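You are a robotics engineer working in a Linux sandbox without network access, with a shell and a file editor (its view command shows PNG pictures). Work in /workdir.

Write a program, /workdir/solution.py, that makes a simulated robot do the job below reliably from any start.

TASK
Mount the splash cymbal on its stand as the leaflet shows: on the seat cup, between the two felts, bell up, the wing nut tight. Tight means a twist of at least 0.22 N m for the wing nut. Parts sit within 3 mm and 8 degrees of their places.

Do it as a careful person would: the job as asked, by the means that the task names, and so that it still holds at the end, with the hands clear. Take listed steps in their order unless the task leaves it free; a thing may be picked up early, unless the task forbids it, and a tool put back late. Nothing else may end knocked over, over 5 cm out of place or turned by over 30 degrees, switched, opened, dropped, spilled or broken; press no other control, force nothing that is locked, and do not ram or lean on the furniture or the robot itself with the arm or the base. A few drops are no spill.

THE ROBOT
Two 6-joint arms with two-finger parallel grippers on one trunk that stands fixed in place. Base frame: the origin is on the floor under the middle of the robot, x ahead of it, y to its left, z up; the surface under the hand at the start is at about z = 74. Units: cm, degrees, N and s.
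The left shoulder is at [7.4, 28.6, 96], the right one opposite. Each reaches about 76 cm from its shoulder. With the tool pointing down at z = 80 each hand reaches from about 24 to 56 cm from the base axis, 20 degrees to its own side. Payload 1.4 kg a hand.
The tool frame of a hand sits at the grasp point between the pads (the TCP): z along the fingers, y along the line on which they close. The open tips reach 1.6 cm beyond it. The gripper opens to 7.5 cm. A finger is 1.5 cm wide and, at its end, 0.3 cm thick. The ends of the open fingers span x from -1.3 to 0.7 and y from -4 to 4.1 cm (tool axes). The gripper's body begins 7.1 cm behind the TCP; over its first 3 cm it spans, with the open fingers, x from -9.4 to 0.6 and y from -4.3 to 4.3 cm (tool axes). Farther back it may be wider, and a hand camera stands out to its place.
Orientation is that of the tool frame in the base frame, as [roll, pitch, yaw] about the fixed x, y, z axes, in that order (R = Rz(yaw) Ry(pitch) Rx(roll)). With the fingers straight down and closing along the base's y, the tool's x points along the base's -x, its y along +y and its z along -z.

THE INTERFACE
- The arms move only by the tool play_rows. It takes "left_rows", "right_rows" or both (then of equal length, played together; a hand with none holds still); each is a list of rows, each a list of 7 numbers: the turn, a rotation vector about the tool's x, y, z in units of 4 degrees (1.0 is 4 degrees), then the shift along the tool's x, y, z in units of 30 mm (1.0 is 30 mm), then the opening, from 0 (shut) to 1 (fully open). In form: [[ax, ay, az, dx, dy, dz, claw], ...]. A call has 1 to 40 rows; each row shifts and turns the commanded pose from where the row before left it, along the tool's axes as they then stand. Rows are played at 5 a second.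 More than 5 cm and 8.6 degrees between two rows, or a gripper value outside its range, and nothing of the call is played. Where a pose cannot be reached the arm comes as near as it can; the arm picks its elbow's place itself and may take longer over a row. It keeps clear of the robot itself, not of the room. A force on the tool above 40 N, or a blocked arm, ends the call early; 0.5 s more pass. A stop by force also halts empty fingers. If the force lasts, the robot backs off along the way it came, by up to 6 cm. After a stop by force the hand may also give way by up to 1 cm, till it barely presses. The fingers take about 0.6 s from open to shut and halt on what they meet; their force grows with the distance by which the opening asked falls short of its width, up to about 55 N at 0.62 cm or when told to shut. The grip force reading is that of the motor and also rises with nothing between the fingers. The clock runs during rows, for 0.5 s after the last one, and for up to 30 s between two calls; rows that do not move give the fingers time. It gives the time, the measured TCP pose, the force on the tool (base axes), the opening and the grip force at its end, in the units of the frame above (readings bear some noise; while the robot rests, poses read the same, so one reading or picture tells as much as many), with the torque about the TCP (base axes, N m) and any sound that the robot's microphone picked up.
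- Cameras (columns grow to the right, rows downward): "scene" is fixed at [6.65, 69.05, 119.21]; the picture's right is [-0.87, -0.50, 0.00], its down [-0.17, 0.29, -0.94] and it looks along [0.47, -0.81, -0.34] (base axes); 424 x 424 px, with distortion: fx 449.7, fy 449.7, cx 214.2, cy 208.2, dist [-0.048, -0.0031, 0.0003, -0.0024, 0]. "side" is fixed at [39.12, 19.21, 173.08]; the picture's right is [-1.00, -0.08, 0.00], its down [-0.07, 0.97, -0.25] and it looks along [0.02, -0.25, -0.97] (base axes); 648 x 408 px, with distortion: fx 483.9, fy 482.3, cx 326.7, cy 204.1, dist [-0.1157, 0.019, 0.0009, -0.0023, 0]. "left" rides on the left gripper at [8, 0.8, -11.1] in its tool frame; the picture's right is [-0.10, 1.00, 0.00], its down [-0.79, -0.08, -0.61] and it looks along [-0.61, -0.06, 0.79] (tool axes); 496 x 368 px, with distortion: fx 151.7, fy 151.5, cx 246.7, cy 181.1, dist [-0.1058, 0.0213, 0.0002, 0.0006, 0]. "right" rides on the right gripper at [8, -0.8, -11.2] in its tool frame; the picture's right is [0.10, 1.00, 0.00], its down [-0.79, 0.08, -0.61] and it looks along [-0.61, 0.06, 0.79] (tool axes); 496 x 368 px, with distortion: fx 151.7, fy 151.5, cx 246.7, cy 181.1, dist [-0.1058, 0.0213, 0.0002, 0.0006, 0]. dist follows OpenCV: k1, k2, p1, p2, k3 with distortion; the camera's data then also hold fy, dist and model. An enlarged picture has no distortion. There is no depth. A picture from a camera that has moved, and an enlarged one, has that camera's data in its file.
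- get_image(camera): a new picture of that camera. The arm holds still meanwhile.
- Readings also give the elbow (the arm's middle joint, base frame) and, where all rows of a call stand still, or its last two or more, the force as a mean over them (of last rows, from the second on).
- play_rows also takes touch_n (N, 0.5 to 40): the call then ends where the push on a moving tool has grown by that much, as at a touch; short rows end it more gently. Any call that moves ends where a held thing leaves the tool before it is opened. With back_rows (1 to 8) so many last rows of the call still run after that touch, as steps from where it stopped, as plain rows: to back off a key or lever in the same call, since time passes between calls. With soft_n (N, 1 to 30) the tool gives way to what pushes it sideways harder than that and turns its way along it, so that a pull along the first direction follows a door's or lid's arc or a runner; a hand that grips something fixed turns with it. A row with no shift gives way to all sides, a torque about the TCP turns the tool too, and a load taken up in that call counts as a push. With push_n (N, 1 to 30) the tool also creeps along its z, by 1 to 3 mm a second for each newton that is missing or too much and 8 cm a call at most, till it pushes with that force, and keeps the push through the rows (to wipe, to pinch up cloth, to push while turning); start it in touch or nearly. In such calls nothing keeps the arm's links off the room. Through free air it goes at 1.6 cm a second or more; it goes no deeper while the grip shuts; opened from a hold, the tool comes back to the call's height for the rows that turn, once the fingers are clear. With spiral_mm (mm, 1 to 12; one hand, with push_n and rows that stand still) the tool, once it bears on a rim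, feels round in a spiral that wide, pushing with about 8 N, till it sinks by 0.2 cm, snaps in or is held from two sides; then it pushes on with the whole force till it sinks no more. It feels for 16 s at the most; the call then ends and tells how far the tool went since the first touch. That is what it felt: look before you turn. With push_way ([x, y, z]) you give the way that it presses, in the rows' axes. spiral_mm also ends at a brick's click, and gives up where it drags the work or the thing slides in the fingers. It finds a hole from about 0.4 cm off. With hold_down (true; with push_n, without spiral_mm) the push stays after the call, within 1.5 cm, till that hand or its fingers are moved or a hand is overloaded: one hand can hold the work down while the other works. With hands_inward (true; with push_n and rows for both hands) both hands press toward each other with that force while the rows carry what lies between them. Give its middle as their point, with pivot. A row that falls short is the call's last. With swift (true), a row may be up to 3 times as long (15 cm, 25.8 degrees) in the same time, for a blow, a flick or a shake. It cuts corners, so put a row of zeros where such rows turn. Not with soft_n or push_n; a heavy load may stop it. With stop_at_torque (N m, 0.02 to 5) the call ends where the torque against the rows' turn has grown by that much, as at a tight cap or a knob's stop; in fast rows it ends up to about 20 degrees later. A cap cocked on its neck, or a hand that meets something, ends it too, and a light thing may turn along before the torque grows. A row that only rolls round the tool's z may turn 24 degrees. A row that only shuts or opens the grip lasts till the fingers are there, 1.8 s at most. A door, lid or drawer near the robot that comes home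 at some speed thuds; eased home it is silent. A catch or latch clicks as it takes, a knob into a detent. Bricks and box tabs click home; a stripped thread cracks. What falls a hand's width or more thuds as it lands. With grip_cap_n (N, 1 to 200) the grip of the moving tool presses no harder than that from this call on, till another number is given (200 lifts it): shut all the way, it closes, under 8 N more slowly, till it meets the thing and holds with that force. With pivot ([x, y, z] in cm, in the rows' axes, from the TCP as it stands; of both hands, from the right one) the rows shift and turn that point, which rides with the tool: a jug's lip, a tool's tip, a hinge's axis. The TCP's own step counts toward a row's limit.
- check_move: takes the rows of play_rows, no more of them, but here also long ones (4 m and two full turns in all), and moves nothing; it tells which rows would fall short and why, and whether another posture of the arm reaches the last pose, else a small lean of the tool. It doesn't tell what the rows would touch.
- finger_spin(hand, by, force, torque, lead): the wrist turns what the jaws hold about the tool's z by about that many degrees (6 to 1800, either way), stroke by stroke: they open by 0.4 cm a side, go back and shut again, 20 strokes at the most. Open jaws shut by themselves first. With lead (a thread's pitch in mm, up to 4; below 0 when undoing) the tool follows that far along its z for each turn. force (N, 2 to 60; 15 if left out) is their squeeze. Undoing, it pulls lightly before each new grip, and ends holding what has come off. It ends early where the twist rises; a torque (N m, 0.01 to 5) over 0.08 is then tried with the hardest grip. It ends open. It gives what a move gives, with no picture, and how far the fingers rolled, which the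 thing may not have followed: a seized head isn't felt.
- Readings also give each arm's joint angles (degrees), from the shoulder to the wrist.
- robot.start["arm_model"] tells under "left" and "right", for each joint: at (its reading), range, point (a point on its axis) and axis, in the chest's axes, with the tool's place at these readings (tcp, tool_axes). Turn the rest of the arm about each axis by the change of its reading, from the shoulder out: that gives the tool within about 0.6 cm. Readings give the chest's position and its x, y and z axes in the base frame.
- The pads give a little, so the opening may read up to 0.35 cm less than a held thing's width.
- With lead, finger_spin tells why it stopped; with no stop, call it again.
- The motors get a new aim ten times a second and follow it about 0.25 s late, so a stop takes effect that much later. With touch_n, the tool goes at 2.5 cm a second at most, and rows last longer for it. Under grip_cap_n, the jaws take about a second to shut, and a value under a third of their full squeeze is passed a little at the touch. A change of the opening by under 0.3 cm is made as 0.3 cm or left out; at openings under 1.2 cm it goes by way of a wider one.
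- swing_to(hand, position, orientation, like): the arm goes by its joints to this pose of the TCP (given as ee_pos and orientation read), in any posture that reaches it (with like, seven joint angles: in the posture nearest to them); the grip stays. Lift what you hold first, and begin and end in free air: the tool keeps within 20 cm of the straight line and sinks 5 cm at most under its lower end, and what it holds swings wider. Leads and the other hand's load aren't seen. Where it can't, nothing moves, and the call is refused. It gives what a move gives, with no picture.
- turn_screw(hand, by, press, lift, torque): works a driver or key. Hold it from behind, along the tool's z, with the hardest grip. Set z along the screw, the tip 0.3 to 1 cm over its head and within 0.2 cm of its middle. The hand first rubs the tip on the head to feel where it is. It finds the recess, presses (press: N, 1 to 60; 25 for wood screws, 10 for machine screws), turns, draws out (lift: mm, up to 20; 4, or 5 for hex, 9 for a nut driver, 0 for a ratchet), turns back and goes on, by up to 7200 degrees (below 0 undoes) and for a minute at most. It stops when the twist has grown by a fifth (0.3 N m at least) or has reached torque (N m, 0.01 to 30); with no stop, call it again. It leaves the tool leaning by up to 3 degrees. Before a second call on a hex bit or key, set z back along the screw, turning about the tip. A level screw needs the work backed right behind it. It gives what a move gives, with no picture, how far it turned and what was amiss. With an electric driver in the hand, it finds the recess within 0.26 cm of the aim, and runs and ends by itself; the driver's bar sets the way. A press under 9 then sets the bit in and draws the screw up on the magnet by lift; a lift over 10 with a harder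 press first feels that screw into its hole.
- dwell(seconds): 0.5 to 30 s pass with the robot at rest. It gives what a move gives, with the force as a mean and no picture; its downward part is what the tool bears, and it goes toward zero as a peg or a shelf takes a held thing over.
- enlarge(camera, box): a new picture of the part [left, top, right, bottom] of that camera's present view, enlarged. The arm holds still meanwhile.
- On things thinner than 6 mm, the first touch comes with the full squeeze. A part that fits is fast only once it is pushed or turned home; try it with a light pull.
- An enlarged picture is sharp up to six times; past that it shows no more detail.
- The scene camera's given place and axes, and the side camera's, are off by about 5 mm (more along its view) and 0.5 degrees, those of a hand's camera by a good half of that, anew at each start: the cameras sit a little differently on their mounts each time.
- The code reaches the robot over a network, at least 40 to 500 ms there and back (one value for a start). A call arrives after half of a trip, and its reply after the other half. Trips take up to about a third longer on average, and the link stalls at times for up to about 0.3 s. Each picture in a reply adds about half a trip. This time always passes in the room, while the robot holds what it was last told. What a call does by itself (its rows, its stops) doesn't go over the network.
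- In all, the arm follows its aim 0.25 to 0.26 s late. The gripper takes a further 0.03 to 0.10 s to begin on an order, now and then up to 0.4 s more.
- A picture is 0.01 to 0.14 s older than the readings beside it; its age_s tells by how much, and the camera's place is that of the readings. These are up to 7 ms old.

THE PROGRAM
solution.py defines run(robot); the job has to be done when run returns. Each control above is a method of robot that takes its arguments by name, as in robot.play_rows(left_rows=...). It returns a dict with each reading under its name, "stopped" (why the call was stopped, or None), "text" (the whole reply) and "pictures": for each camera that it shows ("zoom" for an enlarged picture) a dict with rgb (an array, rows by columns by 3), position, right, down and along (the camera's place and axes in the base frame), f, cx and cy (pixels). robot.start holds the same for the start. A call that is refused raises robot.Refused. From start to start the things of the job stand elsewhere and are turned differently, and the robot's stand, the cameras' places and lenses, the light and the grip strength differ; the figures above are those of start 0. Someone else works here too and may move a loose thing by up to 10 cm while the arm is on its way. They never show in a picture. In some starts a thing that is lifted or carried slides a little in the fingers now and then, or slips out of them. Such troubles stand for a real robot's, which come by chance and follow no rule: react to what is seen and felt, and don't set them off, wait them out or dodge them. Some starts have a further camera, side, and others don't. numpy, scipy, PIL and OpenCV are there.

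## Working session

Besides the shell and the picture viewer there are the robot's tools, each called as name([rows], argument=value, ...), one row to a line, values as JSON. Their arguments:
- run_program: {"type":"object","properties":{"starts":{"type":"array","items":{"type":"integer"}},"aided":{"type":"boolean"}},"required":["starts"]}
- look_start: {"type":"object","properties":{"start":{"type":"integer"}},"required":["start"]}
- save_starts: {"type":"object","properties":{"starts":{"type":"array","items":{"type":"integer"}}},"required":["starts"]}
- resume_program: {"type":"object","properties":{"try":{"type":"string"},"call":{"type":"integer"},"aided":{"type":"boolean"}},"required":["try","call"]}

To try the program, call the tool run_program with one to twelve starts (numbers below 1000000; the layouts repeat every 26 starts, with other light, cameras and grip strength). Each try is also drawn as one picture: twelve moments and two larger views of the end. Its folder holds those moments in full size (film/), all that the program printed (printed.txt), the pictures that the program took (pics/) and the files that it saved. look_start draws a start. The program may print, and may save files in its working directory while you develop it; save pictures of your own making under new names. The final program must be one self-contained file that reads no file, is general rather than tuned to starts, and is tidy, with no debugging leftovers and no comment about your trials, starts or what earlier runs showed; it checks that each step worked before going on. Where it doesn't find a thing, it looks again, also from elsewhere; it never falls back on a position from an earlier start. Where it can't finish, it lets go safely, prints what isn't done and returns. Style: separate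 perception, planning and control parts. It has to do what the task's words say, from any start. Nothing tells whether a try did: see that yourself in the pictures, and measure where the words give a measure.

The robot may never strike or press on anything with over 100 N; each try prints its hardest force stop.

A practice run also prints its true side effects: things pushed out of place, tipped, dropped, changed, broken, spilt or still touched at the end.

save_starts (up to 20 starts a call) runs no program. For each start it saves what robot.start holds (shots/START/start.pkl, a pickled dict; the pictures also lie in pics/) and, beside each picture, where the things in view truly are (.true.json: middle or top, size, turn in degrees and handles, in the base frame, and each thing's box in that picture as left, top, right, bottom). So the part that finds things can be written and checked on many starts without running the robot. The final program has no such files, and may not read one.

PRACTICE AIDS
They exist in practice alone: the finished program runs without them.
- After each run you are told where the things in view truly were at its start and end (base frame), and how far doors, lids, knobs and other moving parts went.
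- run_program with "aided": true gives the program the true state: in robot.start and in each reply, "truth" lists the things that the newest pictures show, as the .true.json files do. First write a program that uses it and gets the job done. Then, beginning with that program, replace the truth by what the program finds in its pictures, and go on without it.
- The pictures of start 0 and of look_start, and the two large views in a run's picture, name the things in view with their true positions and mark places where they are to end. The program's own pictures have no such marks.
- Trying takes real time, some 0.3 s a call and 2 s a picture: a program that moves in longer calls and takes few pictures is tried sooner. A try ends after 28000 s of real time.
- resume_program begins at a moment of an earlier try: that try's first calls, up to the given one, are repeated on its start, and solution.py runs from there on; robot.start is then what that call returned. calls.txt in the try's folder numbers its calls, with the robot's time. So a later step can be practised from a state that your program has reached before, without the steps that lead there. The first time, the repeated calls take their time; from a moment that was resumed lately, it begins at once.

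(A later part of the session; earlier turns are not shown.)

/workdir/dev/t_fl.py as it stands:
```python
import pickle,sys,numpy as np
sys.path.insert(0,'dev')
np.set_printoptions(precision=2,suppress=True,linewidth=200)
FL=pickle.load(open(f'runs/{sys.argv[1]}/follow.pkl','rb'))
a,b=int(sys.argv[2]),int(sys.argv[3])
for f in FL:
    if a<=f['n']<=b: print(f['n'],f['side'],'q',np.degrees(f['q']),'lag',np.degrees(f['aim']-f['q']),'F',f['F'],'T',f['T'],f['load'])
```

run_program(starts=[246,247,248,249,250,251,252,253,254,255,256,257], aided=true)

```text
start 246: the program ran to its end; ended at 1103 s after 705 calls; force stops 0; side effects: none; picture: runs/085_start246/film.png
truly, at the start (base frame, cm): seat cup middle [40.5, -5.5, 76.7], turned -90.0 degrees; cymbal felt middle [50.3, -7.1, 75.5], turned -150.0 degrees; splash cymbal middle [45.0, 25.0, 80.4], turned -90.0 degrees; cymbal felt middle [49.0, -14.0, 75.5], turned -90.0 degrees; wing nut middle [42.8, -15.2, 75.8], turned -29.0 degrees; cymbal stand middle [45.0, 7.0, 83.3], turned -90.0 degrees; grey parts board middle [45.0, 7.0, 77.8], turned -90.0 degrees
truly, at the end (base frame, cm): seat cup middle [45.0, 7.0, 88.9], turned -90.0 degrees; cymbal felt middle [45.0, 6.9, 88.6], turned -134.0 degrees; splash cymbal middle [45.0, 6.9, 88.7], turned -111.0 degrees; cymbal felt middle [45.0, 6.9, 90.0], turned -60.0 degrees; wing nut middle [45.0, 7.0, 91.9], turned 152.0 degrees; cymbal stand middle [45.0, 7.0, 83.3], turned -91.0 degrees; grey parts board middle [45.0, 7.0, 77.8], turned -90.0 degrees; address label middle [41.3, 74.0, 81.5], turned -90.0 degrees
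The cymbal is mounted.

start 247: the program ran to its end; ended at 933 s after 679 calls; force stops 0; side effects: none; picture: runs/085_start247/film.png
truly, at the start (base frame, cm): seat cup middle [35.5, -10.5, 76.7], turned -90.0 degrees; cymbal felt middle [45.8, -9.1, 75.5], turned -80.0 degrees; splash cymbal middle [40.0, 20.0, 80.4], turned -90.0 degrees; cymbal felt middle [44.0, -19.0, 75.5], turned -90.0 degrees; wing nut middle [34.2, -18.4, 75.8], turned -24.0 degrees; cymbal stand middle [40.0, 2.0, 83.3], turned -90.0 degrees; grey parts board middle [40.0, 2.0, 77.8], turned -90.0 degrees; leaflet middle [69.9, -4.0, 87.3], turned -106.0 degrees
truly, at the end (base frame, cm): seat cup middle [40.0, 2.1, 88.9], turned -77.0 degrees; cymbal felt middle [40.0, 2.1, 88.6], turned -69.0 degrees; splash cymbal middle [40.0, 2.1, 88.7], turned -111.0 degrees; cymbal felt middle [40.1, 2.0, 90.0], turned -67.0 degrees; wing nut middle [40.0, 2.0, 91.9], turned 145.0 degrees; address label middle [36.3, 69.0, 81.5], turned -90.0 degrees; label feeder middle [40.6, 69.0, 77.7], turned -90.0 degrees; cymbal stand middle [40.0, 2.0, 83.3], turned -91.0 degrees; grey parts board middle [40.0, 2.0, 77.8], turned -90.0 degrees
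The cymbal is mounted.

start 248: the program ran to its end; ended at 1064 s after 618 calls; force stops 0; side effects: none; picture: runs/085_start248/film.png
truly, at the start (base frame, cm): seat cup middle [40.5, -15.5, 76.7], turned -90.0 degrees; cymbal felt middle [49.2, -14.1, 75.5], turned -76.0 degrees; splash cymbal middle [45.0, 15.0, 80.4], turned -90.0 degrees; cymbal felt middle [49.0, -24.0, 75.5], turned -90.0 degrees; wing nut middle [40.0, -24.0, 76.1], turned -65.0 degrees; cymbal stand middle [45.0, -3.0, 83.3], turned -90.0 degrees; grey parts board middle [45.0, -3.0, 77.8], turned -90.0 degrees
truly, at the end (base frame, cm): seat cup middle [45.1, -3.1, 88.9], turned -78.0 degrees; cymbal felt middle [45.2, -3.1, 88.6], turned -64.0 degrees; splash cymbal middle [45.2, -3.2, 88.7], turned -104.0 degrees; cymbal felt middle [45.2, -3.1, 90.0], turned -68.0 degrees; wing nut middle [45.1, -3.1, 91.9], turned -35.0 degrees; label feeder middle [45.6, 64.0, 77.7], turned -90.0 degrees; cymbal stand middle [45.1, -3.1, 83.3], turned -91.0 degrees
The cymbal is mounted.

start 249: the program ran to its end; ended at 851 s after 623 calls; force stops 0; side effects: none; picture: runs/085_start249/film.png
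truly, at the start (base frame, cm): seat cup middle [44.1, -6.9, 76.7], turned -27.0 degrees; cymbal felt middle [55.0, -5.5, 75.5], turned -90.0 degrees; splash cymbal middle [50.0, 25.0, 80.4], turned -90.0 degrees; cymbal felt middle [54.0, -14.0, 75.5], turned -90.0 degrees; wing nut middle [45.0, -14.0, 76.1], turned -65.0 degrees; cymbal stand middle [50.0, 7.0, 83.3], turned -90.0 degrees; grey parts board middle [50.0, 7.0, 77.8], turned -90.0 degrees
truly, at the end (base frame, cm): seat cup middle [50.1, 6.9, 88.9], turned -29.0 degrees; cymbal felt middle [50.1, 6.8, 88.6], turned -82.0 degrees; splash cymbal middle [50.2, 6.8, 88.7], turned -103.0 degrees; cymbal felt middle [50.1, 6.8, 90.0], turned -73.0 degrees; wing nut middle [50.0, 6.9, 91.9], turned -37.0 degrees; cymbal stand middle [50.0, 6.9, 83.3], turned -91.0 degrees; grey parts board middle [50.0, 7.0, 77.8], turned -90.0 degrees
The cymbal is mounted.

start 250: the program ran to its end; ended at 969 s after 609 calls; force stops 0; side effects: none; picture: runs/085_start250/film.png
truly, at the start (base frame, cm): seat cup middle [45.5, -5.5, 76.7], turned -90.0 degrees; cymbal felt middle [55.0, -5.5, 75.5], turned -90.0 degrees; splash cymbal middle [50.0, 25.0, 80.4], turned -90.0 degrees; cymbal felt middle [53.9, -15.5, 75.5], turned -93.0 degrees; wing nut middle [45.0, -14.0, 76.1], turned -65.0 degrees; cymbal stand middle [50.0, 7.0, 83.3], turned -90.0 degrees; grey parts board middle [50.0, 7.0, 77.8], turned -90.0 degrees
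truly, at the end (base frame, cm): seat cup middle [50.1, 7.0, 88.9], turned -78.0 degrees; cymbal felt middle [50.1, 6.9, 88.6], turned -81.0 degrees; splash cymbal middle [50.0, 6.9, 88.7], turned -94.0 degrees; cymbal felt middle [50.1, 6.9, 90.0], turned -72.0 degrees; wing nut middle [50.0, 7.0, 91.9], turned -40.0 degrees; cymbal stand middle [50.0, 7.0, 83.3], turned -91.0 degrees; grey parts board middle [50.0, 7.0, 77.8], turned -90.0 degrees
The cymbal is mounted.

start 251: the program ran to its end; ended at 1133 s after 709 calls; force stops 0; side effects: none; picture: runs/085_start251/film.png
truly, at the start (base frame, cm): seat cup middle [39.7, -11.2, 76.7], turned -41.0 degrees; cymbal felt middle [50.0, -10.5, 75.5], turned -90.0 degrees; splash cymbal middle [45.0, 20.0, 80.4], turned -90.0 degrees; cymbal felt middle [49.0, -19.0, 75.5], turned -90.0 degrees; wing nut middle [42.2, -19.4, 75.8], turned -4.0 degrees; cymbal stand middle [45.0, 2.0, 83.3], turned -90.0 degrees; grey parts board middle [45.0, 2.0, 77.8], turned -90.0 degrees
truly, at the end (base frame, cm): seat cup middle [45.0, 1.9, 88.9], turned -30.0 degrees; cymbal felt middle [45.0, 1.8, 88.6], turned -74.0 degrees; splash cymbal middle [45.0, 1.8, 88.7], turned -99.0 degrees; cymbal felt middle [45.0, 1.8, 90.0], turned -69.0 degrees; wing nut middle [45.0, 1.9, 91.9], turned 154.0 degrees; label feeder middle [45.6, 69.0, 77.7], turned -90.0 degrees; cymbal stand middle [45.0, 1.9, 83.3], turned -91.0 degrees
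The cymbal is mounted.

start 252: the program ran to its end; ended at 957 s after 681 calls; force stops 0; side effects: none; picture: runs/085_start252/film.png
truly, at the start (base frame, cm): seat cup middle [40.5, -15.5, 76.7], turned -90.0 degrees; cymbal felt middle [48.5, -14.2, 75.5], turned -128.0 degrees; splash cymbal middle [45.0, 15.0, 80.4], turned -90.0 degrees; cymbal felt middle [47.9, -23.1, 75.5], turned 115.0 degrees; wing nut middle [42.3, -24.6, 75.8], turned -112.0 degrees; cymbal stand middle [45.0, -3.0, 83.3], turned -90.0 degrees; grey parts board middle [45.0, -3.0, 77.8], turned -90.0 degrees
truly, at the end (base frame, cm): seat cup middle [45.1, -3.1, 88.9], turned -79.0 degrees; cymbal felt middle [45.1, -3.1, 88.6], turned -108.0 degrees; splash cymbal middle [45.2, -3.0, 88.7], turned -97.0 degrees; cymbal felt middle [45.1, -3.1, 90.0], turned 35.0 degrees; wing nut middle [45.1, -3.1, 91.9], turned 136.0 degrees; address label middle [41.3, 64.0, 81.5], turned -90.0 degrees; label feeder middle [45.6, 64.0, 77.7], turned -90.0 degrees; cymbal stand middle [45.1, -3.1, 83.3], turned -91.0 degrees
Setback: the felt is not where it was.
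The cymbal is mounted.

start 253: the program ran to its end; ended at 3696 s after 951 calls; force stops 0; side effects: none; picture: runs/085_start253/film.png
truly, at the start (base frame, cm): seat cup middle [37.6, -10.8, 76.7], turned -62.0 degrees; cymbal felt middle [45.0, -10.5, 75.5], turned -90.0 degrees; splash cymbal middle [40.0, 20.0, 80.4], turned -90.0 degrees; cymbal felt middle [44.0, -19.0, 75.5], turned -90.0 degrees; wing nut middle [36.9, -20.5, 75.8], turned 116.0 degrees; cymbal stand middle [40.0, 2.0, 83.3], turned -90.0 degrees; grey parts board middle [40.0, 2.0, 77.8], turned -90.0 degrees
truly, at the end (base frame, cm): seat cup middle [40.0, 2.0, 88.9], turned -77.0 degrees; cymbal felt middle [40.0, 2.0, 88.6], turned -163.0 degrees; splash cymbal middle [39.9, 20.0, 80.4], turned -95.0 degrees; cymbal felt middle [42.1, -19.0, 75.5], turned -145.0 degrees; wing nut middle [50.6, -9.9, 75.8], turned 114.0 degrees; address label middle [36.3, 69.0, 81.5], turned -90.0 degrees; label feeder middle [40.6, 69.0, 77.7], turned -90.0 degrees; cymbal stand middle [40.0, 2.0, 83.3], turned -90.0 degrees; grey parts board middle [40.0, 2.0, 77.8], turned -90.0 degrees
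   !! 72 ['heard: thud', 'stopped in row 12 (right hand): the held thing left the tool']
Setback: the felt left the fingers.
> lost felt at [44.66 -4.41 95.26] w 0.0 from [ 45.75 -11.01  75.52] stand [40.5  1.4] now [44.5, -4.0, 76.1] yaw-63.0 tilt22 [44.0, -19.0, 75.5] yaw-90.0 tilt0
Setback: the felt is not where it was.
   !! 287 ['stopped in row 14 (right hand): the held thing left the tool']
Setback: the wing nut left the fingers.
> lost wing nut at [ 43.18 -19.06  80.53] w 0.0 from [ 37.75 -21.21  75.66] stand [40.46  1.29] now [47.1, -12.3, 75.8] yaw143.0 tilt90
   !! 316 ['stopped in row 1 (right hand): the held thing left the tool']
Setback: stopped in row 1 (right hand): the held thing left the tool.
Setback: the wing nut left the fingers.
> lost wing nut at [ 48.8  -24.83  80.77] w 0.0 from [ 47.7  -12.91  75.76] stand [40.51  1.42] now [50.6, -9.9, 75.8] yaw114.0 tilt90
Setback: the wing nut is not where it was.
Setback: the wing nut was not found.
   !! 463 ['the left forearm leant on something, up to 4 N']
Setback: the wing nut cannot be gripped.
Setback: the wing nut cannot be gripped.
Setback: the wing nut cannot be gripped.
Setback: the wing nut was not found.
   !! 661 ['the left forearm leant on something, up to 5 N']
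Setback: the wing nut cannot be gripped.
   !! 724 ['the left forearm leant on something, up to 5 N']
Setback: the wing nut cannot be gripped.
Setback: the wing nut is not where it was.
Setback: the wing nut cannot be gripped.
Setback: the wing nut cannot be gripped.
Setback: the wing nut cannot be gripped.
Setback: the wing nut cannot be gripped.
Setback: the wing nut is not where it was.
Stopped: too many setbacks.
Not done: the cymbal is not mounted, the felt is not mounted, the wing nut is not mounted, the wing nut is not tight.

start 254: the program ran to its end; ended at 1034 s after 721 calls; force stops 0; side effects: none; picture: runs/085_start254/film.png
truly, at the start (base frame, cm): seat cup middle [45.6, 1.1, 76.7], turned -52.0 degrees; cymbal felt middle [55.0, -0.5, 75.5], turned -90.0 degrees; splash cymbal middle [50.0, 30.0, 80.4], turned -90.0 degrees; cymbal felt middle [54.0, -9.0, 75.5], turned -90.0 degrees; wing nut middle [45.0, -9.0, 76.1], turned -65.0 degrees; cymbal stand middle [50.0, 12.0, 83.3], turned -90.0 degrees; grey parts board middle [50.0, 12.0, 77.8], turned -90.0 degrees
truly, at the end (base frame, cm): seat cup middle [50.2, 12.0, 88.9], turned -45.0 degrees; cymbal felt middle [50.2, 11.9, 88.6], turned -60.0 degrees; splash cymbal middle [50.3, 11.9, 88.7], turned -106.0 degrees; cymbal felt middle [50.2, 11.9, 90.0], turned -99.0 degrees; wing nut middle [50.1, 12.0, 91.9], turned -60.0 degrees; cymbal stand middle [50.1, 12.0, 83.3], turned -93.0 degrees; grey parts board middle [50.0, 11.9, 77.8], turned -90.0 degrees
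   !! 72 ['stopped in row 7 (right hand): the held thing left the tool']
Setback: the felt left the fingers.
> lost felt at [55.59 -0.93 79.48] w 0.0 from [55.57 -0.64 75.52] stand [50.68 11.78] now [55.0, -0.5, 75.5] yaw-96.0 tilt0 [54.0, -9.0, 75.5] yaw-90.0 tilt0
   !! 221 ['heard: thud', 'stopped in row 13 (right hand): the held thing left the tool']
Setback: the felt left the fingers.
> lost felt at [54.42 -9.48 97.7 ] w 1.43 from [54.43 -9.18 75.52] stand [50.63 11.79] now [50.1, 12.0, 88.6] yaw-58.0 tilt0 [54.4, -8.8, 75.5] yaw-87.0 tilt0
Setback: the felt is not where it was.
The cymbal is mounted.

start 255: the program ran to its end; ended at 1000 s after 714 calls; force stops 0; side effects: none; picture: runs/085_start255/film.png
truly, at the start (base frame, cm): seat cup middle [40.5, -10.5, 76.7], turned -90.0 degrees; cymbal felt middle [49.2, -12.3, 75.5], turned 93.0 degrees; splash cymbal middle [45.0, 20.0, 80.4], turned -90.0 degrees; cymbal felt middle [49.0, -19.0, 75.5], turned -90.0 degrees; wing nut middle [42.7, -19.1, 75.8], turned 114.0 degrees; cymbal stand middle [45.0, 2.0, 83.3], turned -90.0 degrees; grey parts board middle [45.0, 2.0, 77.8], turned -90.0 degrees
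truly, at the end (base frame, cm): seat cup middle [44.9, 2.0, 88.9], turned -82.0 degrees; cymbal felt middle [45.0, 2.0, 88.6], turned 94.0 degrees; splash cymbal middle [44.9, 1.9, 88.7], turned -102.0 degrees; cymbal felt middle [44.9, 1.9, 90.0], turned -61.0 degrees; wing nut middle [44.9, 2.0, 91.9], turned 148.0 degrees; label feeder middle [45.6, 69.0, 77.7], turned -90.0 degrees; cymbal stand middle [44.9, 2.0, 83.3], turned -91.0 degrees
The cymbal is mounted.

start 256: the program ran to its end; ended at 1065 s after 671 calls; force stops 0; side effects: none; picture: runs/085_start256/film.png
truly, at the start (base frame, cm): seat cup middle [41.9, -14.0, 76.7], turned -52.0 degrees; cymbal felt middle [50.0, -15.5, 75.5], turned -90.0 degrees; splash cymbal middle [45.0, 15.0, 80.4], turned -90.0 degrees; cymbal felt middle [49.0, -24.0, 75.5], turned -90.0 degrees; wing nut middle [42.5, -25.3, 75.8], turned 61.0 degrees; cymbal stand middle [45.0, -3.0, 83.3], turned -90.0 degrees; grey parts board middle [45.0, -3.0, 77.8], turned -90.0 degrees
truly, at the end (base frame, cm): seat cup middle [45.1, -3.0, 88.9], turned -50.0 degrees; cymbal felt middle [45.1, -3.1, 88.6], turned -88.0 degrees; splash cymbal middle [45.1, -3.1, 88.7], turned -121.0 degrees; cymbal felt middle [45.1, -3.1, 90.0], turned -84.0 degrees; wing nut middle [45.0, -3.1, 91.9], turned 139.0 degrees; address label middle [41.3, 64.0, 81.5], turned -90.0 degrees; label feeder middle [45.6, 64.0, 77.7], turned -90.0 degrees; cymbal stand middle [45.0, -3.1, 83.3], turned -91.0 degrees
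Setback: the wing nut is not where it was.
The cymbal is mounted.

start 257: the program ran to its end; ended at 1000 s after 647 calls; force stops 0; side effects: none; picture: runs/085_start257/film.png
truly, at the start (base frame, cm): seat cup middle [35.5, -20.5, 76.7], turned -90.0 degrees; cymbal felt middle [45.0, -20.5, 75.5], turned -90.0 degrees; splash cymbal middle [40.0, 10.0, 80.4], turned -90.0 degrees; cymbal felt middle [44.0, -29.0, 75.5], turned -90.0 degrees; wing nut middle [35.0, -29.0, 76.1], turned -65.0 degrees; cymbal stand middle [40.0, -8.0, 83.3], turned -90.0 degrees; grey parts board middle [40.0, -8.0, 77.8], turned -90.0 degrees
truly, at the end (base frame, cm): seat cup middle [40.1, -8.0, 88.9], turned -128.0 degrees; cymbal felt middle [40.2, -8.0, 88.6], turned -67.0 degrees; splash cymbal middle [40.2, -8.0, 88.7], turned -104.0 degrees; cymbal felt middle [40.2, -8.0, 90.0], turned -117.0 degrees; wing nut middle [40.1, -8.0, 91.9], turned -49.0 degrees; address label middle [36.3, 59.0, 81.5], turned -90.0 degrees; label feeder middle [40.6, 59.0, 77.7], turned -90.0 degrees; cymbal stand middle [40.1, -8.0, 83.3], turned -91.0 degrees; grey parts board middle [40.0, -8.0, 77.8], turned -90.0 degrees
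   !! 169 ['heard: thud', 'stopped in row 13 (right hand): the held thing left the tool']
Setback: the felt left the fingers.
> lost felt at [ 44.04 -29.5   97.14] w 1.59 from [ 43.95 -29.21  75.5 ] stand [40.04 -8.15] now [40.1, -8.0, 88.6] yaw-66.0 tilt0 [45.0, -29.3, 75.5] yaw-131.0 tilt0
The cymbal is mounted.
```

```bash
cd /workdir && grep -v '^saved' runs/085_start253/log.txt | awk '/^#2[5-9][0-9] |^#[3-9][0-9][0-9] |!!|Setback|> lost|Stopped/' | cut -c1-230 | head -120; ls runs/085_start253/*.pkl
```

```text
   !! 72 ['heard: thud', 'stopped in row 12 (right hand): the held thing left the tool; the commanded pose is now the measured one']
Setback: the felt left the fingers.
> lost felt at [44.66 -4.41 95.26] w 0.0 from [ 45.75 -11.01  75.52] stand [40.5  1.4] now [44.5, -4.0, 76.1] yaw-63.0 tilt22 [44.0, -19.0, 75.5] yaw-90.0 tilt0
Setback: the felt is not where it was.
#252 gauge felt True 0.62 rod 0.95 hole [0.01 0.12 0.5 ] t0.2 y37 d [-0.02  0.01  0.04] | truth [40.0, 2.1, 92.8] y-69.0 t1 tint [0.59 0.16] [0.35 0.08]
#259 sink -1.6 4 True
#263 gauge felt True 0.75 rod 0.96 hole [ 0.01  0.05 -1.41] t1.7 y35 d [-0.16  0.02 -0.01] | truth [40.1, 2.1, 90.9] y-69.0 t1 tint [0.59 0.14] [0.37 0.08]
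#263 lower True az41 l30 F [1.9, 1.9, 0.9] w 3.0
#269 gauge felt True 0.60 rod 0.94 hole [ 0.07  0.07 -2.42] t0.3 y35 d [0.07 0.06 0.03] | truth [40.1, 2.1, 90.0] y-70.0 t0 tint [0.58 0.13] [0.41 0.08]
#274 look r board 1.00 stand 0.03 d [0.03 0.15 0.13] [ 0.09 -0.1   0.02]
#275 confirm wing nut r az-58 l6 True 0.76 [-0.25  0.22  0.19] t88 [array([0.09, 0.09], dtype=float32)]
#281 take True w 1.37 F [0.9, 1.0, 2.2] off [ 0.05 -0.02 -0.06]
#284 lifted 1.37 | truth [36.7, -20.3, 79.9] y115.0 t89
   !! 287 ['stopped in row 14 (right hand): the held thing left the tool; the commanded pose is now the measured one']
Setback: the wing nut left the fingers.
> lost wing nut at [ 43.18 -19.06  80.53] w 0.0 from [ 37.75 -21.21  75.66] stand [40.46  1.29] now [47.1, -12.3, 75.8] yaw143.0 tilt90
#297 gauge wing nut False 0.28 rod 0.96 hole [ 0.01 -0.02 -1.  ] t0.0 y149 d [0. 0. 0.] | truth [47.1, -12.3, 75.8] y143.0 t90 tint [0.46 0.08] [0.41 0.05]
#301 find wing nut r True 0.77 [0.05 0.08] [ 47.7  -12.91  75.76] t91 y-36 | truth [47.1, -12.3, 75.8] y143.0 t90
#306 confirm wing nut r az133 l4 True 0.77 [0.14 0.09 0.03] t88 [array([0.1 , 0.11], dtype=float32)]
#312 take True w 1.37 F [1.0, 0.9, 1.9] off [-0.06  0.01  0.22]
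#315 lifted 1.37 | truth [47.0, -12.4, 79.4] y143.0 t89
   !! 316 ['stopped in row 1 (right hand): the held thing left the tool; the commanded pose is now the measured one']
Setback: stopped in row 1 (right hand): the held thing left the tool; the commanded pose is now the measured one.
Setback: the wing nut left the fingers.
> lost wing nut at [ 48.8  -24.83  80.77] w 0.0 from [ 47.7  -12.91  75.76] stand [40.51  1.42] now [50.6, -9.9, 75.8] yaw114.0 tilt90
#329 gauge wing nut False 0.29 rod 0.94 hole [ 0.05  0.08 -1.  ] t0.0 y40 d [0. 0. 0.] | truth [50.6, -9.9, 75.8] y114.0 t90 tint [0.2  0.37] [0.26 0.15]
#335 find wing nut r False 0.49 [0.04 0.04] [40.51  1.42 91.99] t0 y40 | truth [50.6, -9.9, 75.8] y114.0 t90
#340 find wing nut l False 0.25 [ 0.01 -0.01] [40.51  1.42 91.99] t0 y40 | truth [50.6, -9.9, 75.8] y114.0 t90
#347 find wing nut l False 0.51 [0.05 0.05] [40.51  1.42 91.99] t0 y40 | truth [50.6, -9.9, 75.8] y114.0 t90
#355 find wing nut r False 0.43 [0.03 0.03] [40.51  1.42 91.99] t0 y40 | truth [50.6, -9.9, 75.8] y114.0 t90
#362 find wing nut l False 0.37 [0.3  0.54] [40.51  1.42 91.99] t0 y40 | truth [50.6, -9.9, 75.8] y114.0 t90
#370 find wing nut r False 0.44 [0.22 0.39] [40.51  1.42 91.99] t0 y40 | truth [50.6, -9.9, 75.8] y114.0 t90
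#378 find wing nut l False 0.41 [0.04 0.02] [40.51  1.42 91.99] t0 y40 | truth [50.6, -9.9, 75.8] y114.0 t90
#385 find wing nut r True 0.72 [0.35 0.65] [37.58  5.93 90.76] t37 y-151 | truth [50.6, -9.9, 75.8] y114.0 t90
#392 confirm wing nut l az-54 l45 False 0.44 [ 0.04  0.08 -0.13] t36 [array([0.31, 0.66], dtype=float32)]
#397 find wing nut l False 0.45 [0.04 0.04] [37.53  6.01 90.63] t36 y-143 | truth [50.6, -9.9, 75.8] y114.0 t90
Setback: the wing nut is not where it was.
#403 gauge wing nut False 0.30 rod 0.95 hole [ 0.01  0.01 -1.  ] t0.0 y-143 d [0. 0. 0.] | truth [50.6, -9.9, 75.8] y114.0 t90 tint [0.27 0.18] [0.34 0.11]
#409 find wing nut r False 0.51 [0.06 0.06] [40.46  1.31 91.99] t0 y-143 | truth [50.6, -9.9, 75.8] y114.0 t90
#415 find wing nut l False 0.48 [0.01 0.01] [40.46  1.31 91.99] t0 y-143 | truth [50.6, -9.9, 75.8] y114.0 t90
#422 find wing nut l False 0.48 [0.24 0.39] [40.46  1.31 91.99] t0 y-143 | truth [50.6, -9.9, 75.8] y114.0 t90
#430 find wing nut r False 0.54 [0.37 0.49] [40.46  1.31 91.99] t0 y-143 | truth [50.6, -9.9, 75.8] y114.0 t90
#438 find wing nut l False 0.54 [0.04 0.03] [40.46  1.31 91.99] t0 y-143 | truth [50.6, -9.9, 75.8] y114.0 t90
#446 find wing nut r False 0.46 [0.2  0.37] [40.46  1.31 91.99] t0 y-143 | truth [50.6, -9.9, 75.8] y114.0 t90
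#454 find wing nut l False 0.47 [0.03 0.04] [40.46  1.31 91.99] t0 y-143 | truth [50.6, -9.9, 75.8] y114.0 t90
#462 find wing nut r False 0.39 [0.06 0.06] [40.46  1.31 91.99] t0 y-143 | truth [50.6, -9.9, 75.8] y114.0 t90
Setback: the wing nut was not found.
   !! 463 ['the left forearm leant on something, up to 4 N']
#470 gauge wing nut False 0.32 rod 0.94 hole [-0.02 -0.01 -1.  ] t0.0 y-143 d [0. 0. 0.] | truth [50.6, -9.9, 75.8] y114.0 t90 tint [0.8  0.17] [0.28 0.5 ]
#476 find wing nut r True 0.36 [0.28 0.46] [43.62  2.69 77.13] t91 y-149 | truth [50.6, -9.9, 75.8] y114.0 t90
#481 confirm felt r az89 l32 True 0.54 [-0.05  0.08  0.11] t1 [array([0.6 , 0.11], dtype=float32)]
#486 take True w 3.31 F [-0.4, 0.8, -0.6] off [ 0.01  0.13 -0.08]
#496 down az15 l33 3.31 [ 42.91 -19.66  75.44] t0 | truth [42.1, -19.0, 75.5] y-145.0 t1 [-0.3, 0.5, 2.3]
#501 find felt r True 0.83 [0.27 0.09] [ 42.81 -19.61  75.54] t1 y-1 | truth [42.1, -19.0, 75.5] y-145.0 t0
#507 confirm cymbal l az-70 l85 True 0.91 [-0.02  0.03 -0.07] t0 [array([0.3 , 0.61], dtype=float32)]
#512 take True w 0.15 F [0.9, 0.4, 0.3] off [0.05 0.02 0.06]
#525 look l board 0.84 stand 0.17 d [-0.03 -0.07 -0.01] [-0.2   0.    0.15]
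#527 find cymbal l True 0.99 [0.3  0.54] [40.   19.36 80.37] t1 y-2 | truth [39.9, 20.0, 80.4] y-95.0 t0
Setback: the wing nut cannot be gripped.
#533 gauge wing nut False 0.21 rod 0.88 hole [-0.03  0.02 -1.  ] t0.0 y-149 d [0. 0. 0.] | truth [50.6, -9.9, 75.8] y114.0 t90 tint [0.21 0.37] [0.16 0.31]
#539 find wing nut r False 0.51 [0.05 0.04] [40.44  1.38 91.99] t0 y-149 | truth [50.6, -9.9, 75.8] y114.0 t90
#544 find wing nut l False 0.42 [ 0.   -0.02] [40.44  1.38 91.99] t0 y-149 | truth [50.6, -9.9, 75.8] y114.0 t90
#552 find wing nut l False 0.66 [0.31 0.81] [40.44  1.38 91.99] t0 y-149 | truth [50.6, -9.9, 75.8] y114.0 t90
#560 find wing nut r False 0.49 [0.04 0.04] [40.44  1.38 91.99] t0 y-149 | truth [50.6, -9.9, 75.8] y114.0 t90
#568 find wing nut l False 0.38 [0.03 0.04] [40.44  1.38 91.99] t0 y-149 | truth [50.6, -9.9, 75.8] y114.0 t90
#576 find wing nut r True 0.75 [0.15 0.3 ] [39.59 18.95 75.78] t125 y124 | truth [50.6, -9.9, 75.8] y114.0 t90
Setback: the wing nut cannot be gripped.
#582 gauge wing nut False 0.16 rod 0.90 hole [-0.06 -0.03 -1.  ] t0.0 y124 d [0. 0. 0.] | truth [50.6, -9.9, 75.8] y114.0 t90 tint [0.21 0.38] [0.16 0.33]
#587 find wing nut r False 0.43 [0.04 0.03] [40.42  1.32 91.99] t0 y124 | truth [50.6, -9.9, 75.8] y114.0 t90
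#591 find wing nut l False 0.23 [-0. -0.] [40.42  1.32 91.99] t0 y124 | truth [50.6, -9.9, 75.8] y114.0 t90
#598 find wing nut l True 0.46 [0.   0.01] [33.26 18.71 78.55] t121 y-96 | truth [50.6, -9.9, 75.8] y114.0 t90
Setback: the wing nut cannot be gripped.
#605 gauge wing nut False 0.27 rod 0.89 hole [-0.05 -0.01 -1.  ] t0.0 y-96 d [0. 0. 0.] | truth [50.6, -9.9, 75.8] y114.0 t90 tint [0.42 0.16] [0.17 0.32]
#610 find wing nut r False 0.54 [0.08 0.12] [40.44  1.35 91.99] t0 y-96 | truth [50.6, -9.9, 75.8] y114.0 t90
#614 find wing nut l False 0.56 [0.12 0.29] [40.44  1.35 91.99] t0 y-96 | truth [50.6, -9.9, 75.8] y114.0 t90
#621 find wing nut l False 0.44 [-0.01 -0.01] [40.44  1.35 91.99] t0 y-96 | truth [50.6, -9.9, 75.8] y114.0 t90
#629 find wing nut r False 0.47 [0.06 0.03] [40.44  1.35 91.99] t0 y-96 | truth [50.6, -9.9, 75.8] y114.0 t90
#636 find wing nut l False 0.40 [-0.01 -0.  ] [40.44  1.35 91.99] t0 y-96 | truth [50.6, -9.9, 75.8] y114.0 t90
#644 find wing nut r False 0.56 [0.06 0.07] [40.44  1.35 91.99] t0 y-96 | truth [50.6, -9.9, 75.8] y114.0 t90
#652 find wing nut l False 0.42 [0.04 0.02] [40.44  1.35 91.99] t0 y-96 | truth [50.6, -9.9, 75.8] y114.0 t90
#660 find wing nut r False 0.43 [0.06 0.04] [40.44  1.35 91.99] t0 y-96 | truth [50.6, -9.9, 75.8] y114.0 t90
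Setback: the wing nut was not found.
   !! 661 ['the left forearm leant on something, up to 5 N']
#668 gauge wing nut False 0.24 rod 0.89 hole [-0.05 -0.04 -1.  ] t0.0 y-96 d [0. 0. 0.] | truth [50.6, -9.9, 75.8] y114.0 t90 tint [0.21 0.37] [0.16 0.31]
#673 find wing nut r False 0.39 [0.05 0.05] [40.42  1.3  91.99] t0 y-96 | truth [50.6, -9.9, 75.8] y114.0 t90
#677 find wing nut l False 0.68 [0.15 0.29] [40.42  1.3  91.99] t0 y-96 | truth [50.6, -9.9, 75.8] y114.0 t90
#684 find wing nut l False 0.50 [-0.   -0.02] [40.42  1.3  91.99] t0 y-96 | truth [50.6, -9.9, 75.8] y114.0 t90
#692 find wing nut r False 0.45 [0.03 0.04] [40.42  1.3  91.99] t0 y-96 | truth [50.6, -9.9, 75.8] y114.0 t90
#699 find wing nut l False 0.39 [0.02 0.02] [40.42  1.3  91.99] t0 y-96 | truth [50.6, -9.9, 75.8] y114.0 t90
#707 find wing nut r False 0.45 [0.05 0.05] [40.42  1.3  91.99] t0 y-96 | truth [50.6, -9.9, 75.8] y114.0 t90
#715 find wing nut l False 0.32 [0.17 0.33] [40.42  1.3  91.99] t0 y-96 | truth [50.6, -9.9, 75.8] y114.0 t90
#723 find wing nut r True 0.37 [0.07 0.06] [34.62 18.35 76.08] t0 y70 | truth [50.6, -9.9, 75.8] y114.0 t90
Setback: the wing nut cannot be gripped.
   !! 724 ['the left forearm leant on something, up to 5 N']
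#731 gauge wing nut False 0.25 rod 0.93 hole [-0.05 -0.03 -1.  ] t0.0 y70 d [0. 0. 0.] | truth [50.6, -9.9, 75.8] y114.0 t90 tint [0.21 0.37] [0.15 0.3 ]
#737 find wing nut r False 0.31 [0.03 0.05] [40.43  1.32 91.99] t0 y70 | truth [50.6, -9.9, 75.8] y114.0 t90
#741 find wing nut l False 0.53 [0.07 0.14] [40.43  1.32 91.99] t0 y70 | truth [50.6, -9.9, 75.8] y114.0 t90
#749 find wing nut l False 0.38 [0.04 0.02] [40.43  1.32 91.99] t0 y70 | truth [50.6, -9.9, 75.8] y114.0 t90
#757 find wing nut r True 0.74 [0.06 0.06] [44.44 15.41 75.79] t125 y-140 | truth [50.6, -9.9, 75.8] y114.0 t90
Setback: the wing nut cannot be gripped.
#765 gauge wing nut False 0.24 rod 0.89 hole [-0.05 -0.01 -1.  ] t0.0 y-140 d [0. 0. 0.] | truth [50.6, -9.9, 75.8] y114.0 t90 tint [0.21 0.38] [0.16 0.31]
#771 find wing nut r False 0.34 [0.04 0.04] [40.44  1.32 91.99] t0 y-140 | truth [50.6, -9.9, 75.8] y114.0 t90
#775 find wing nut l False 0.58 [0.07 0.13] [40.44  1.32 91.99] t0 y-140 | truth [50.6, -9.9, 75.8] y114.0 t90
#782 find wing nut l False 0.43 [0.02 0.03] [40.44  1.32 91.99] t0 y-140 | truth [50.6, -9.9, 75.8] y114.0 t90
#790 find wing nut r False 0.30 [0.06 0.07] [40.44  1.32 91.99] t0 y-140 | truth [50.6, -9.9, 75.8] y114.0 t90
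#797 find wing nut l True 0.34 [0.02 0.01] [43.44  6.44 76.83] t1 y138 | truth [50.6, -9.9, 75.8] y114.0 t90
#802 look l board 0.93 stand 0.85 d [ 0.57  0.   -0.08] [-0.18 -0.11  0.32]
#803 confirm wing nut l az-132 l32 False 0.41 [-0.07 -0.36 -0.01] t3 [array([0.04, 0.03], dtype=float32)]
#808 find wing nut l True 0.47 [-0.13  0.23] [16.19  9.6  74.91] t91 y-169 | truth [50.6, -9.9, 75.8] y114.0 t90
Setback: the wing nut is not where it was.
Setback: the wing nut cannot be gripped.
#815 gauge wing nut False 0.20 rod 0.86 hole [-0.05 -0.05 -1.  ] t0.0 y-169 d [0. 0. 0.] | truth [50.6, -9.9, 75.8] y114.0 t90 tint [0.21 0.38] [0.16 0.32]
#820 find wing nut r False 0.50 [0.15 0.16] [40.43  1.3  91.99] t0 y-169 | truth [50.6, -9.9, 75.8] y114.0 t90
#823 find wing nut l False 0.38 [0.01 0.  ] [40.43  1.3  91.99] t0 y-169 | truth [50.6, -9.9, 75.8] y114.0 t90
#831 find wing nut l False 0.43 [0.01 0.02] [40.43  1.3  91.99] t0 y-169 | truth [50.6, -9.9, 75.8] y114.0 t90
#839 find wing nut r False 0.54 [0.06 0.05] [40.43  1.3  91.99] t0 y-169 | truth [50.6, -9.9, 75.8] y114.0 t90
#846 find wing nut l False 0.48 [ 0.01 -0.01] [40.43  1.3  91.99] t0 y-169 | truth [50.6, -9.9, 75.8] y114.0 t90
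#853 find wing nut r True 0.67 [0.22 0.31] [39.81 18.43 75.75] t126 y113 | truth [50.6, -9.9, 75.8] y114.0 t90
Setback: the wing nut cannot be gripped.
#859 gauge wing nut False 0.17 rod 0.87 hole [-0.05 -0.04 -1.  ] t0.0 y113 d [0. 0. 0.] | truth [50.6, -9.9, 75.8] y114.0 t90 tint [0.21 0.37] [0.17 0.33]
runs/085_start253/follow.pkl
runs/085_start253/state_0_survey.pkl
runs/085_start253/state_15_mount0.pkl
runs/085_start253/state_172_mount2.pkl
runs/085_start253/state_224_mount3.pkl
runs/085_start253/state_269_fasten4.pkl
runs/085_start253/state_476_set_aside3.pkl
runs/085_start253/state_501_set_aside2.pkl
runs/085_start253/state_527_set_aside4.pkl
runs/085_start253/state_58_mount1.pkl
runs/085_start253/state_948_withdraw.pkl
```

View /workdir/runs/085_start253/film.png

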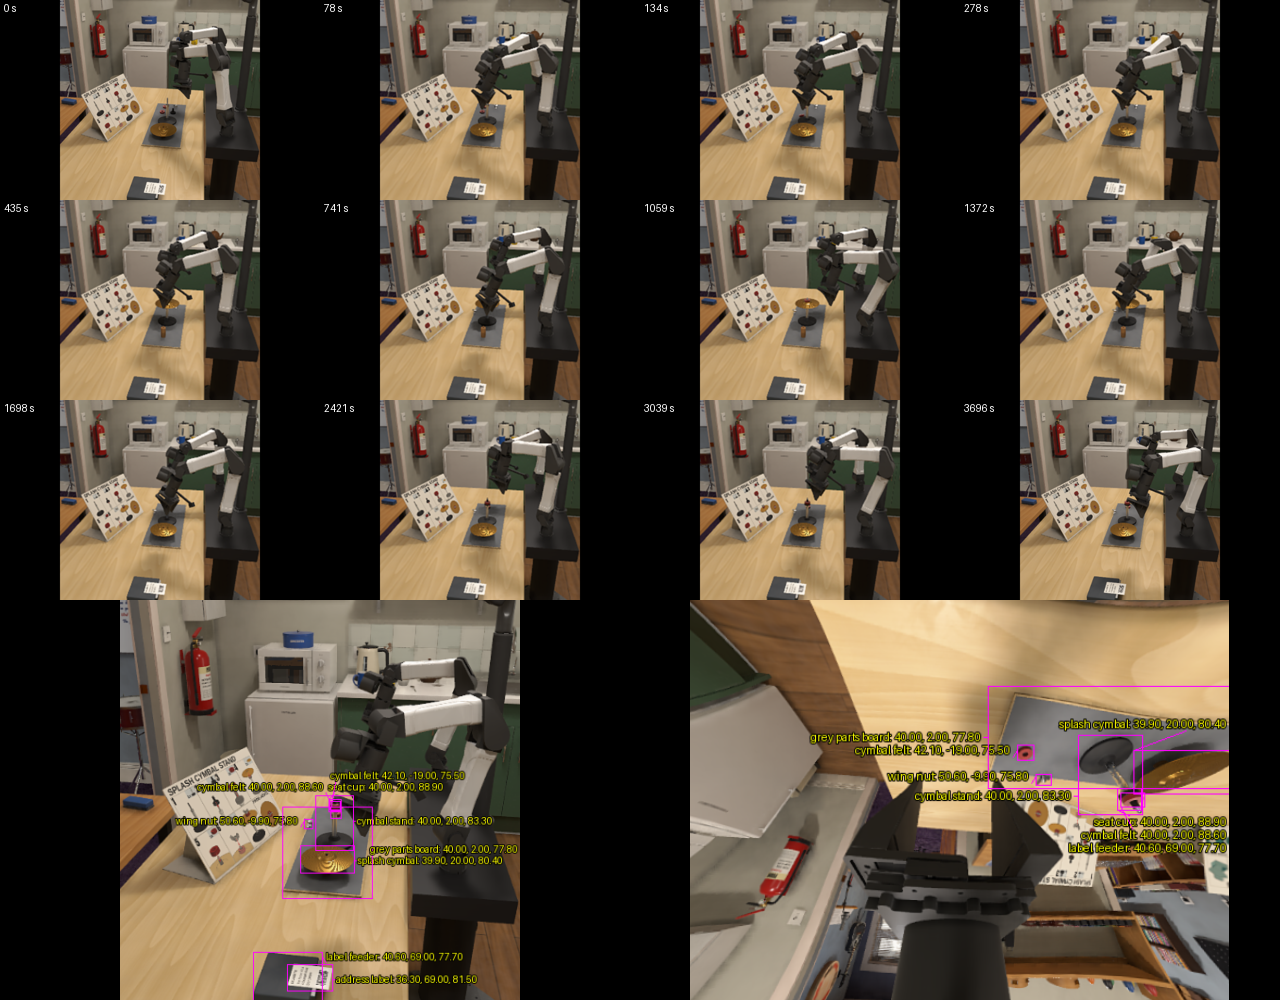

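```bash
cd /workdir && python3 dev/t_fl.py 085_start253 440 466; cat dev/t_spots.py | head -60; cat dev/x_find.py | head -40
```

```text
440 right q [ 12.68  -2.19 114.1   48.    86.82 -11.3 ] lag [ 0.05 -2.51  1.72 -1.21 -0.12 -0.55] F [1.3, 1.0, 0.0] T [-0.01, 0.02, 0.0] None
447 left q [25.79 -5.79 96.87 73.57 85.61 15.49] lag [ 0.24  0.67 -0.82  0.24  0.43  0.54] F [-1.1, 0.5, -0.3] T [-0.03, 0.02, -0.01] None
448 left q [ 50.47  -9.42 114.04  66.48  95.01  51.49] lag [ 0.05 -0.4   0.62 -0.55  0.27  0.36] F [1.6, -1.1, 0.9] T [0.03, 0.03, -0.08] None
455 right q [ 12.6   -2.69 103.19  59.26  86.81 -11.42] lag [ 0.12 -2.48  0.46 -0.28 -0.12 -0.44] F [-0.3, -0.4, 0.5] T [0.01, 0.0, 0.0] None
456 right q [ 53.97   2.3  105.3   71.1  100.33  53.78] lag [ 1.23 -1.08  0.73 -0.05  1.48  0.81] F [0.1, 0.0, -0.4] T [0.0, 0.02, 0.04] None
463 left q [ 14.01  -2.09 102.28  52.06  85.89   1.13] lag [-0.33  1.12 -1.06 -0.6  -0.53 -0.75] F [-1.2, -1.6, -0.8] T [-0.02, 0.03, 0.04] None
464 left q [ 13.84  -1.96 112.59  40.48  85.78   0.69] lag [-0.26  1.12  0.17 -0.46 -0.54 -0.64] F [-0.2, -0.1, 1.3] T [-0.02, 0.04, 0.08] None
465 right q [23.35  4.83 95.31 57.38 96.09  7.7 ] lag [ 0.1  -1.41  0.41 -1.26 -0.06 -0.9 ] F [-1.8, 0.8, -0.8] T [-0.04, 0.0, -0.01] None
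466 right q [ 22.97   4.68 106.26  45.57  95.6    6.78] lag [-0.05 -2.91  1.67 -1.15 -0.1  -0.66] F [1.8, 1.6, 0.3] T [-0.04, 0.05, -0.01] None
import sys,json,glob; sys.path.insert(0,'/workdir/dev'); from mont import mont
exec(open('/workdir/solution.py').read())
ims=[]
for k in (1,8):
    sc=pickle.load(open(f'/workdir/runs/019_start{k}/state_8_survey.pkl','rb')); spy=sc.arms[0].robot
    sc.find_board(sc.vs)
    for p in (sc.stand,sc.parts[2],sc.parts[0],sc.parts[1],sc.parts[3],sc.parts[4]):
        for i,v in enumerate(sc.vs):
            rise=(PEG_HEIGHT if p.kind is CYMBAL else 0)+min(p.kind.height/2,.9)
            sp=sc.spots(p,v,BOARD_Z+rise); T=np.array([t['centre'] for t in spy.truth[NAMES[p.kind.name]]])
            d=length((sp[:,None]-T)[...,:2]).min(1)
            print(k,p.kind.name,i,d[:5],sc.dbg[3][:5])
            if i==(p.kind is CYMBAL): best=sp[d.argmin()]
            if p.kind is NUT: ims+=[(sc.dbg[0]*(.5+.5*sc.dbg[1][...,None]))[...,::-1].astype(np.uint8),np.dstack([np.clip(sc.dbg[2]*700,0,255).astype(np.uint8)]*3)]
        v=sc.vs[p.kind is CYMBAL]
        print('   ',sc.best_of(p,[sc.z[p.kind is CYMBAL]],resting_poses(p,best,BOARD_Z+(PEG_HEIGHT if p.kind is CYMBAL else 0)),spread([.5,.5,.03],[1,1,7])),p.pose.tilt()); p.known=True
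mont(ims,2,w=560,h=270)
import time
def run(robot):
    spy=Spy(robot); arms=[Arm(spy,'right'),Arm(spy,'left')]; R,L=arms; sc=Scene(arms)
    for a,s in((L,1),(R,-1)):
        a.travel(a.joints_for([Pose([30,18*s,99],leaning(-10*s,18))])[0][0])
    vs=[wide_view(a) for a in arms]
    for a,v in zip(arms,vs): calibrate_camera(a,v); print(a.calibrated,round(agreement(LAST),2),end=' ')
    z=[enlarged_view(a,v,v.project(np.array([45,y,75.])),70) for a,v,y in ((R,vs[0],-17),(L,vs[1],17))]
    sc.vs=vs; sc.z=z; save(sc,spy,'survey')
    t=time.process_time(); print(sc.find_board(vs),sc.board.pose.p,bearing(sc.board.pose.R[:,0]),round(agreement(LAST),2),round(time.process_time()-t,1)); shot('board')
    for p in (sc.stand,sc.parts[2],sc.parts[0],sc.parts[1],sc.parts[3],sc.parts[4]):
        i=1 if p.kind is CYMBAL else 0; t=time.process_time(); n=spy.n
        ok=sc.find(p,arms[i],vs[i]); ag=sc.locate(p,[LAST[0].view],spread(.01,.1)); shot(p.kind.name)
        off=np.array(spy.truth['grey parts board'][0]['centre'])-sc.board.pose.p; off[2]=0
        tt=min(spy.truth[NAMES[p.kind.name]],key=lambda t:length(np.array(t['centre'])-p.middle))
        print(p.kind.name,ok,f'{ag:.2f}',spy.n-n,p.middle+off-tt['centre'],round(p.pose.tilt()),round(bearing(p.pose.R[:,0])),tt['tilt'],tt['yaw'],f'{time.process_time()-t:.1f}s')
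```

```bash
cd /workdir && grep -l 'leant on' runs/0[5-8]*/log.txt runs/0[5-8]*/printed.txt 2>/dev/null | head -20; ls runs/085_start253/film; sed -n '455,466p' runs/085_start253/calls.txt; ls runs/085_start253/pics | wc -l; ls runs/085_start253/ov | sed -n '30,70p'
```

```text
runs/062_start4/log.txt
runs/085_start253/log.txt
runs/062_start4/printed.txt
runs/085_start253/printed.txt
00_0s.png
01_78s.png
02_134s.png
03_278s.png
04_435s.png
05_741s.png
06_1059s.png
07_1372s.png
08_1698s.png
09_2421s.png
10_3039s.png
11_3696s.png
455 1235.8 s play_rows
456 1240.9 s play_rows
457 1241.2 s get_image
458 1241.8 s enlarge
459 1243.4 s enlarge
460 1244.8 s enlarge
461 1246.7 s enlarge
462 1248.7 s enlarge
463 1283.1 s play_rows
464 1285.2 s play_rows
465 1289.4 s play_rows
466 1291.5 s play_rows
1190
030_gauge.jpg
031_gauge.jpg
032_gauge.jpg
033_gauge.jpg
034_gauge.jpg
035_gauge.jpg
036_gauge.jpg
037_gauge.jpg
038_gauge.jpg
039_look.jpg
040_confirm.jpg
041_gauge.jpg
042_gauge.jpg
043_gauge.jpg
044_gauge.jpg
045_gauge.jpg
046_gauge.jpg
047_gauge.jpg
048_gauge.jpg
049_gauge.jpg
050_gauge.jpg
051_gauge.jpg
052_gauge.jpg
053_gauge.jpg
054_gauge.jpg
055_gauge.jpg
056_confirm.jpg
057_gauge.jpg
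058_gauge.jpg
059_gauge.jpg
060_gauge.jpg
061_gauge.jpg
062_gauge.jpg
063_gauge.jpg
064_gauge.jpg
065_look.jpg
066_confirm.jpg
067_lifted.jpg
068_gauge.jpg
069_gauge.jpg
070_find_wing nut.jpg
```

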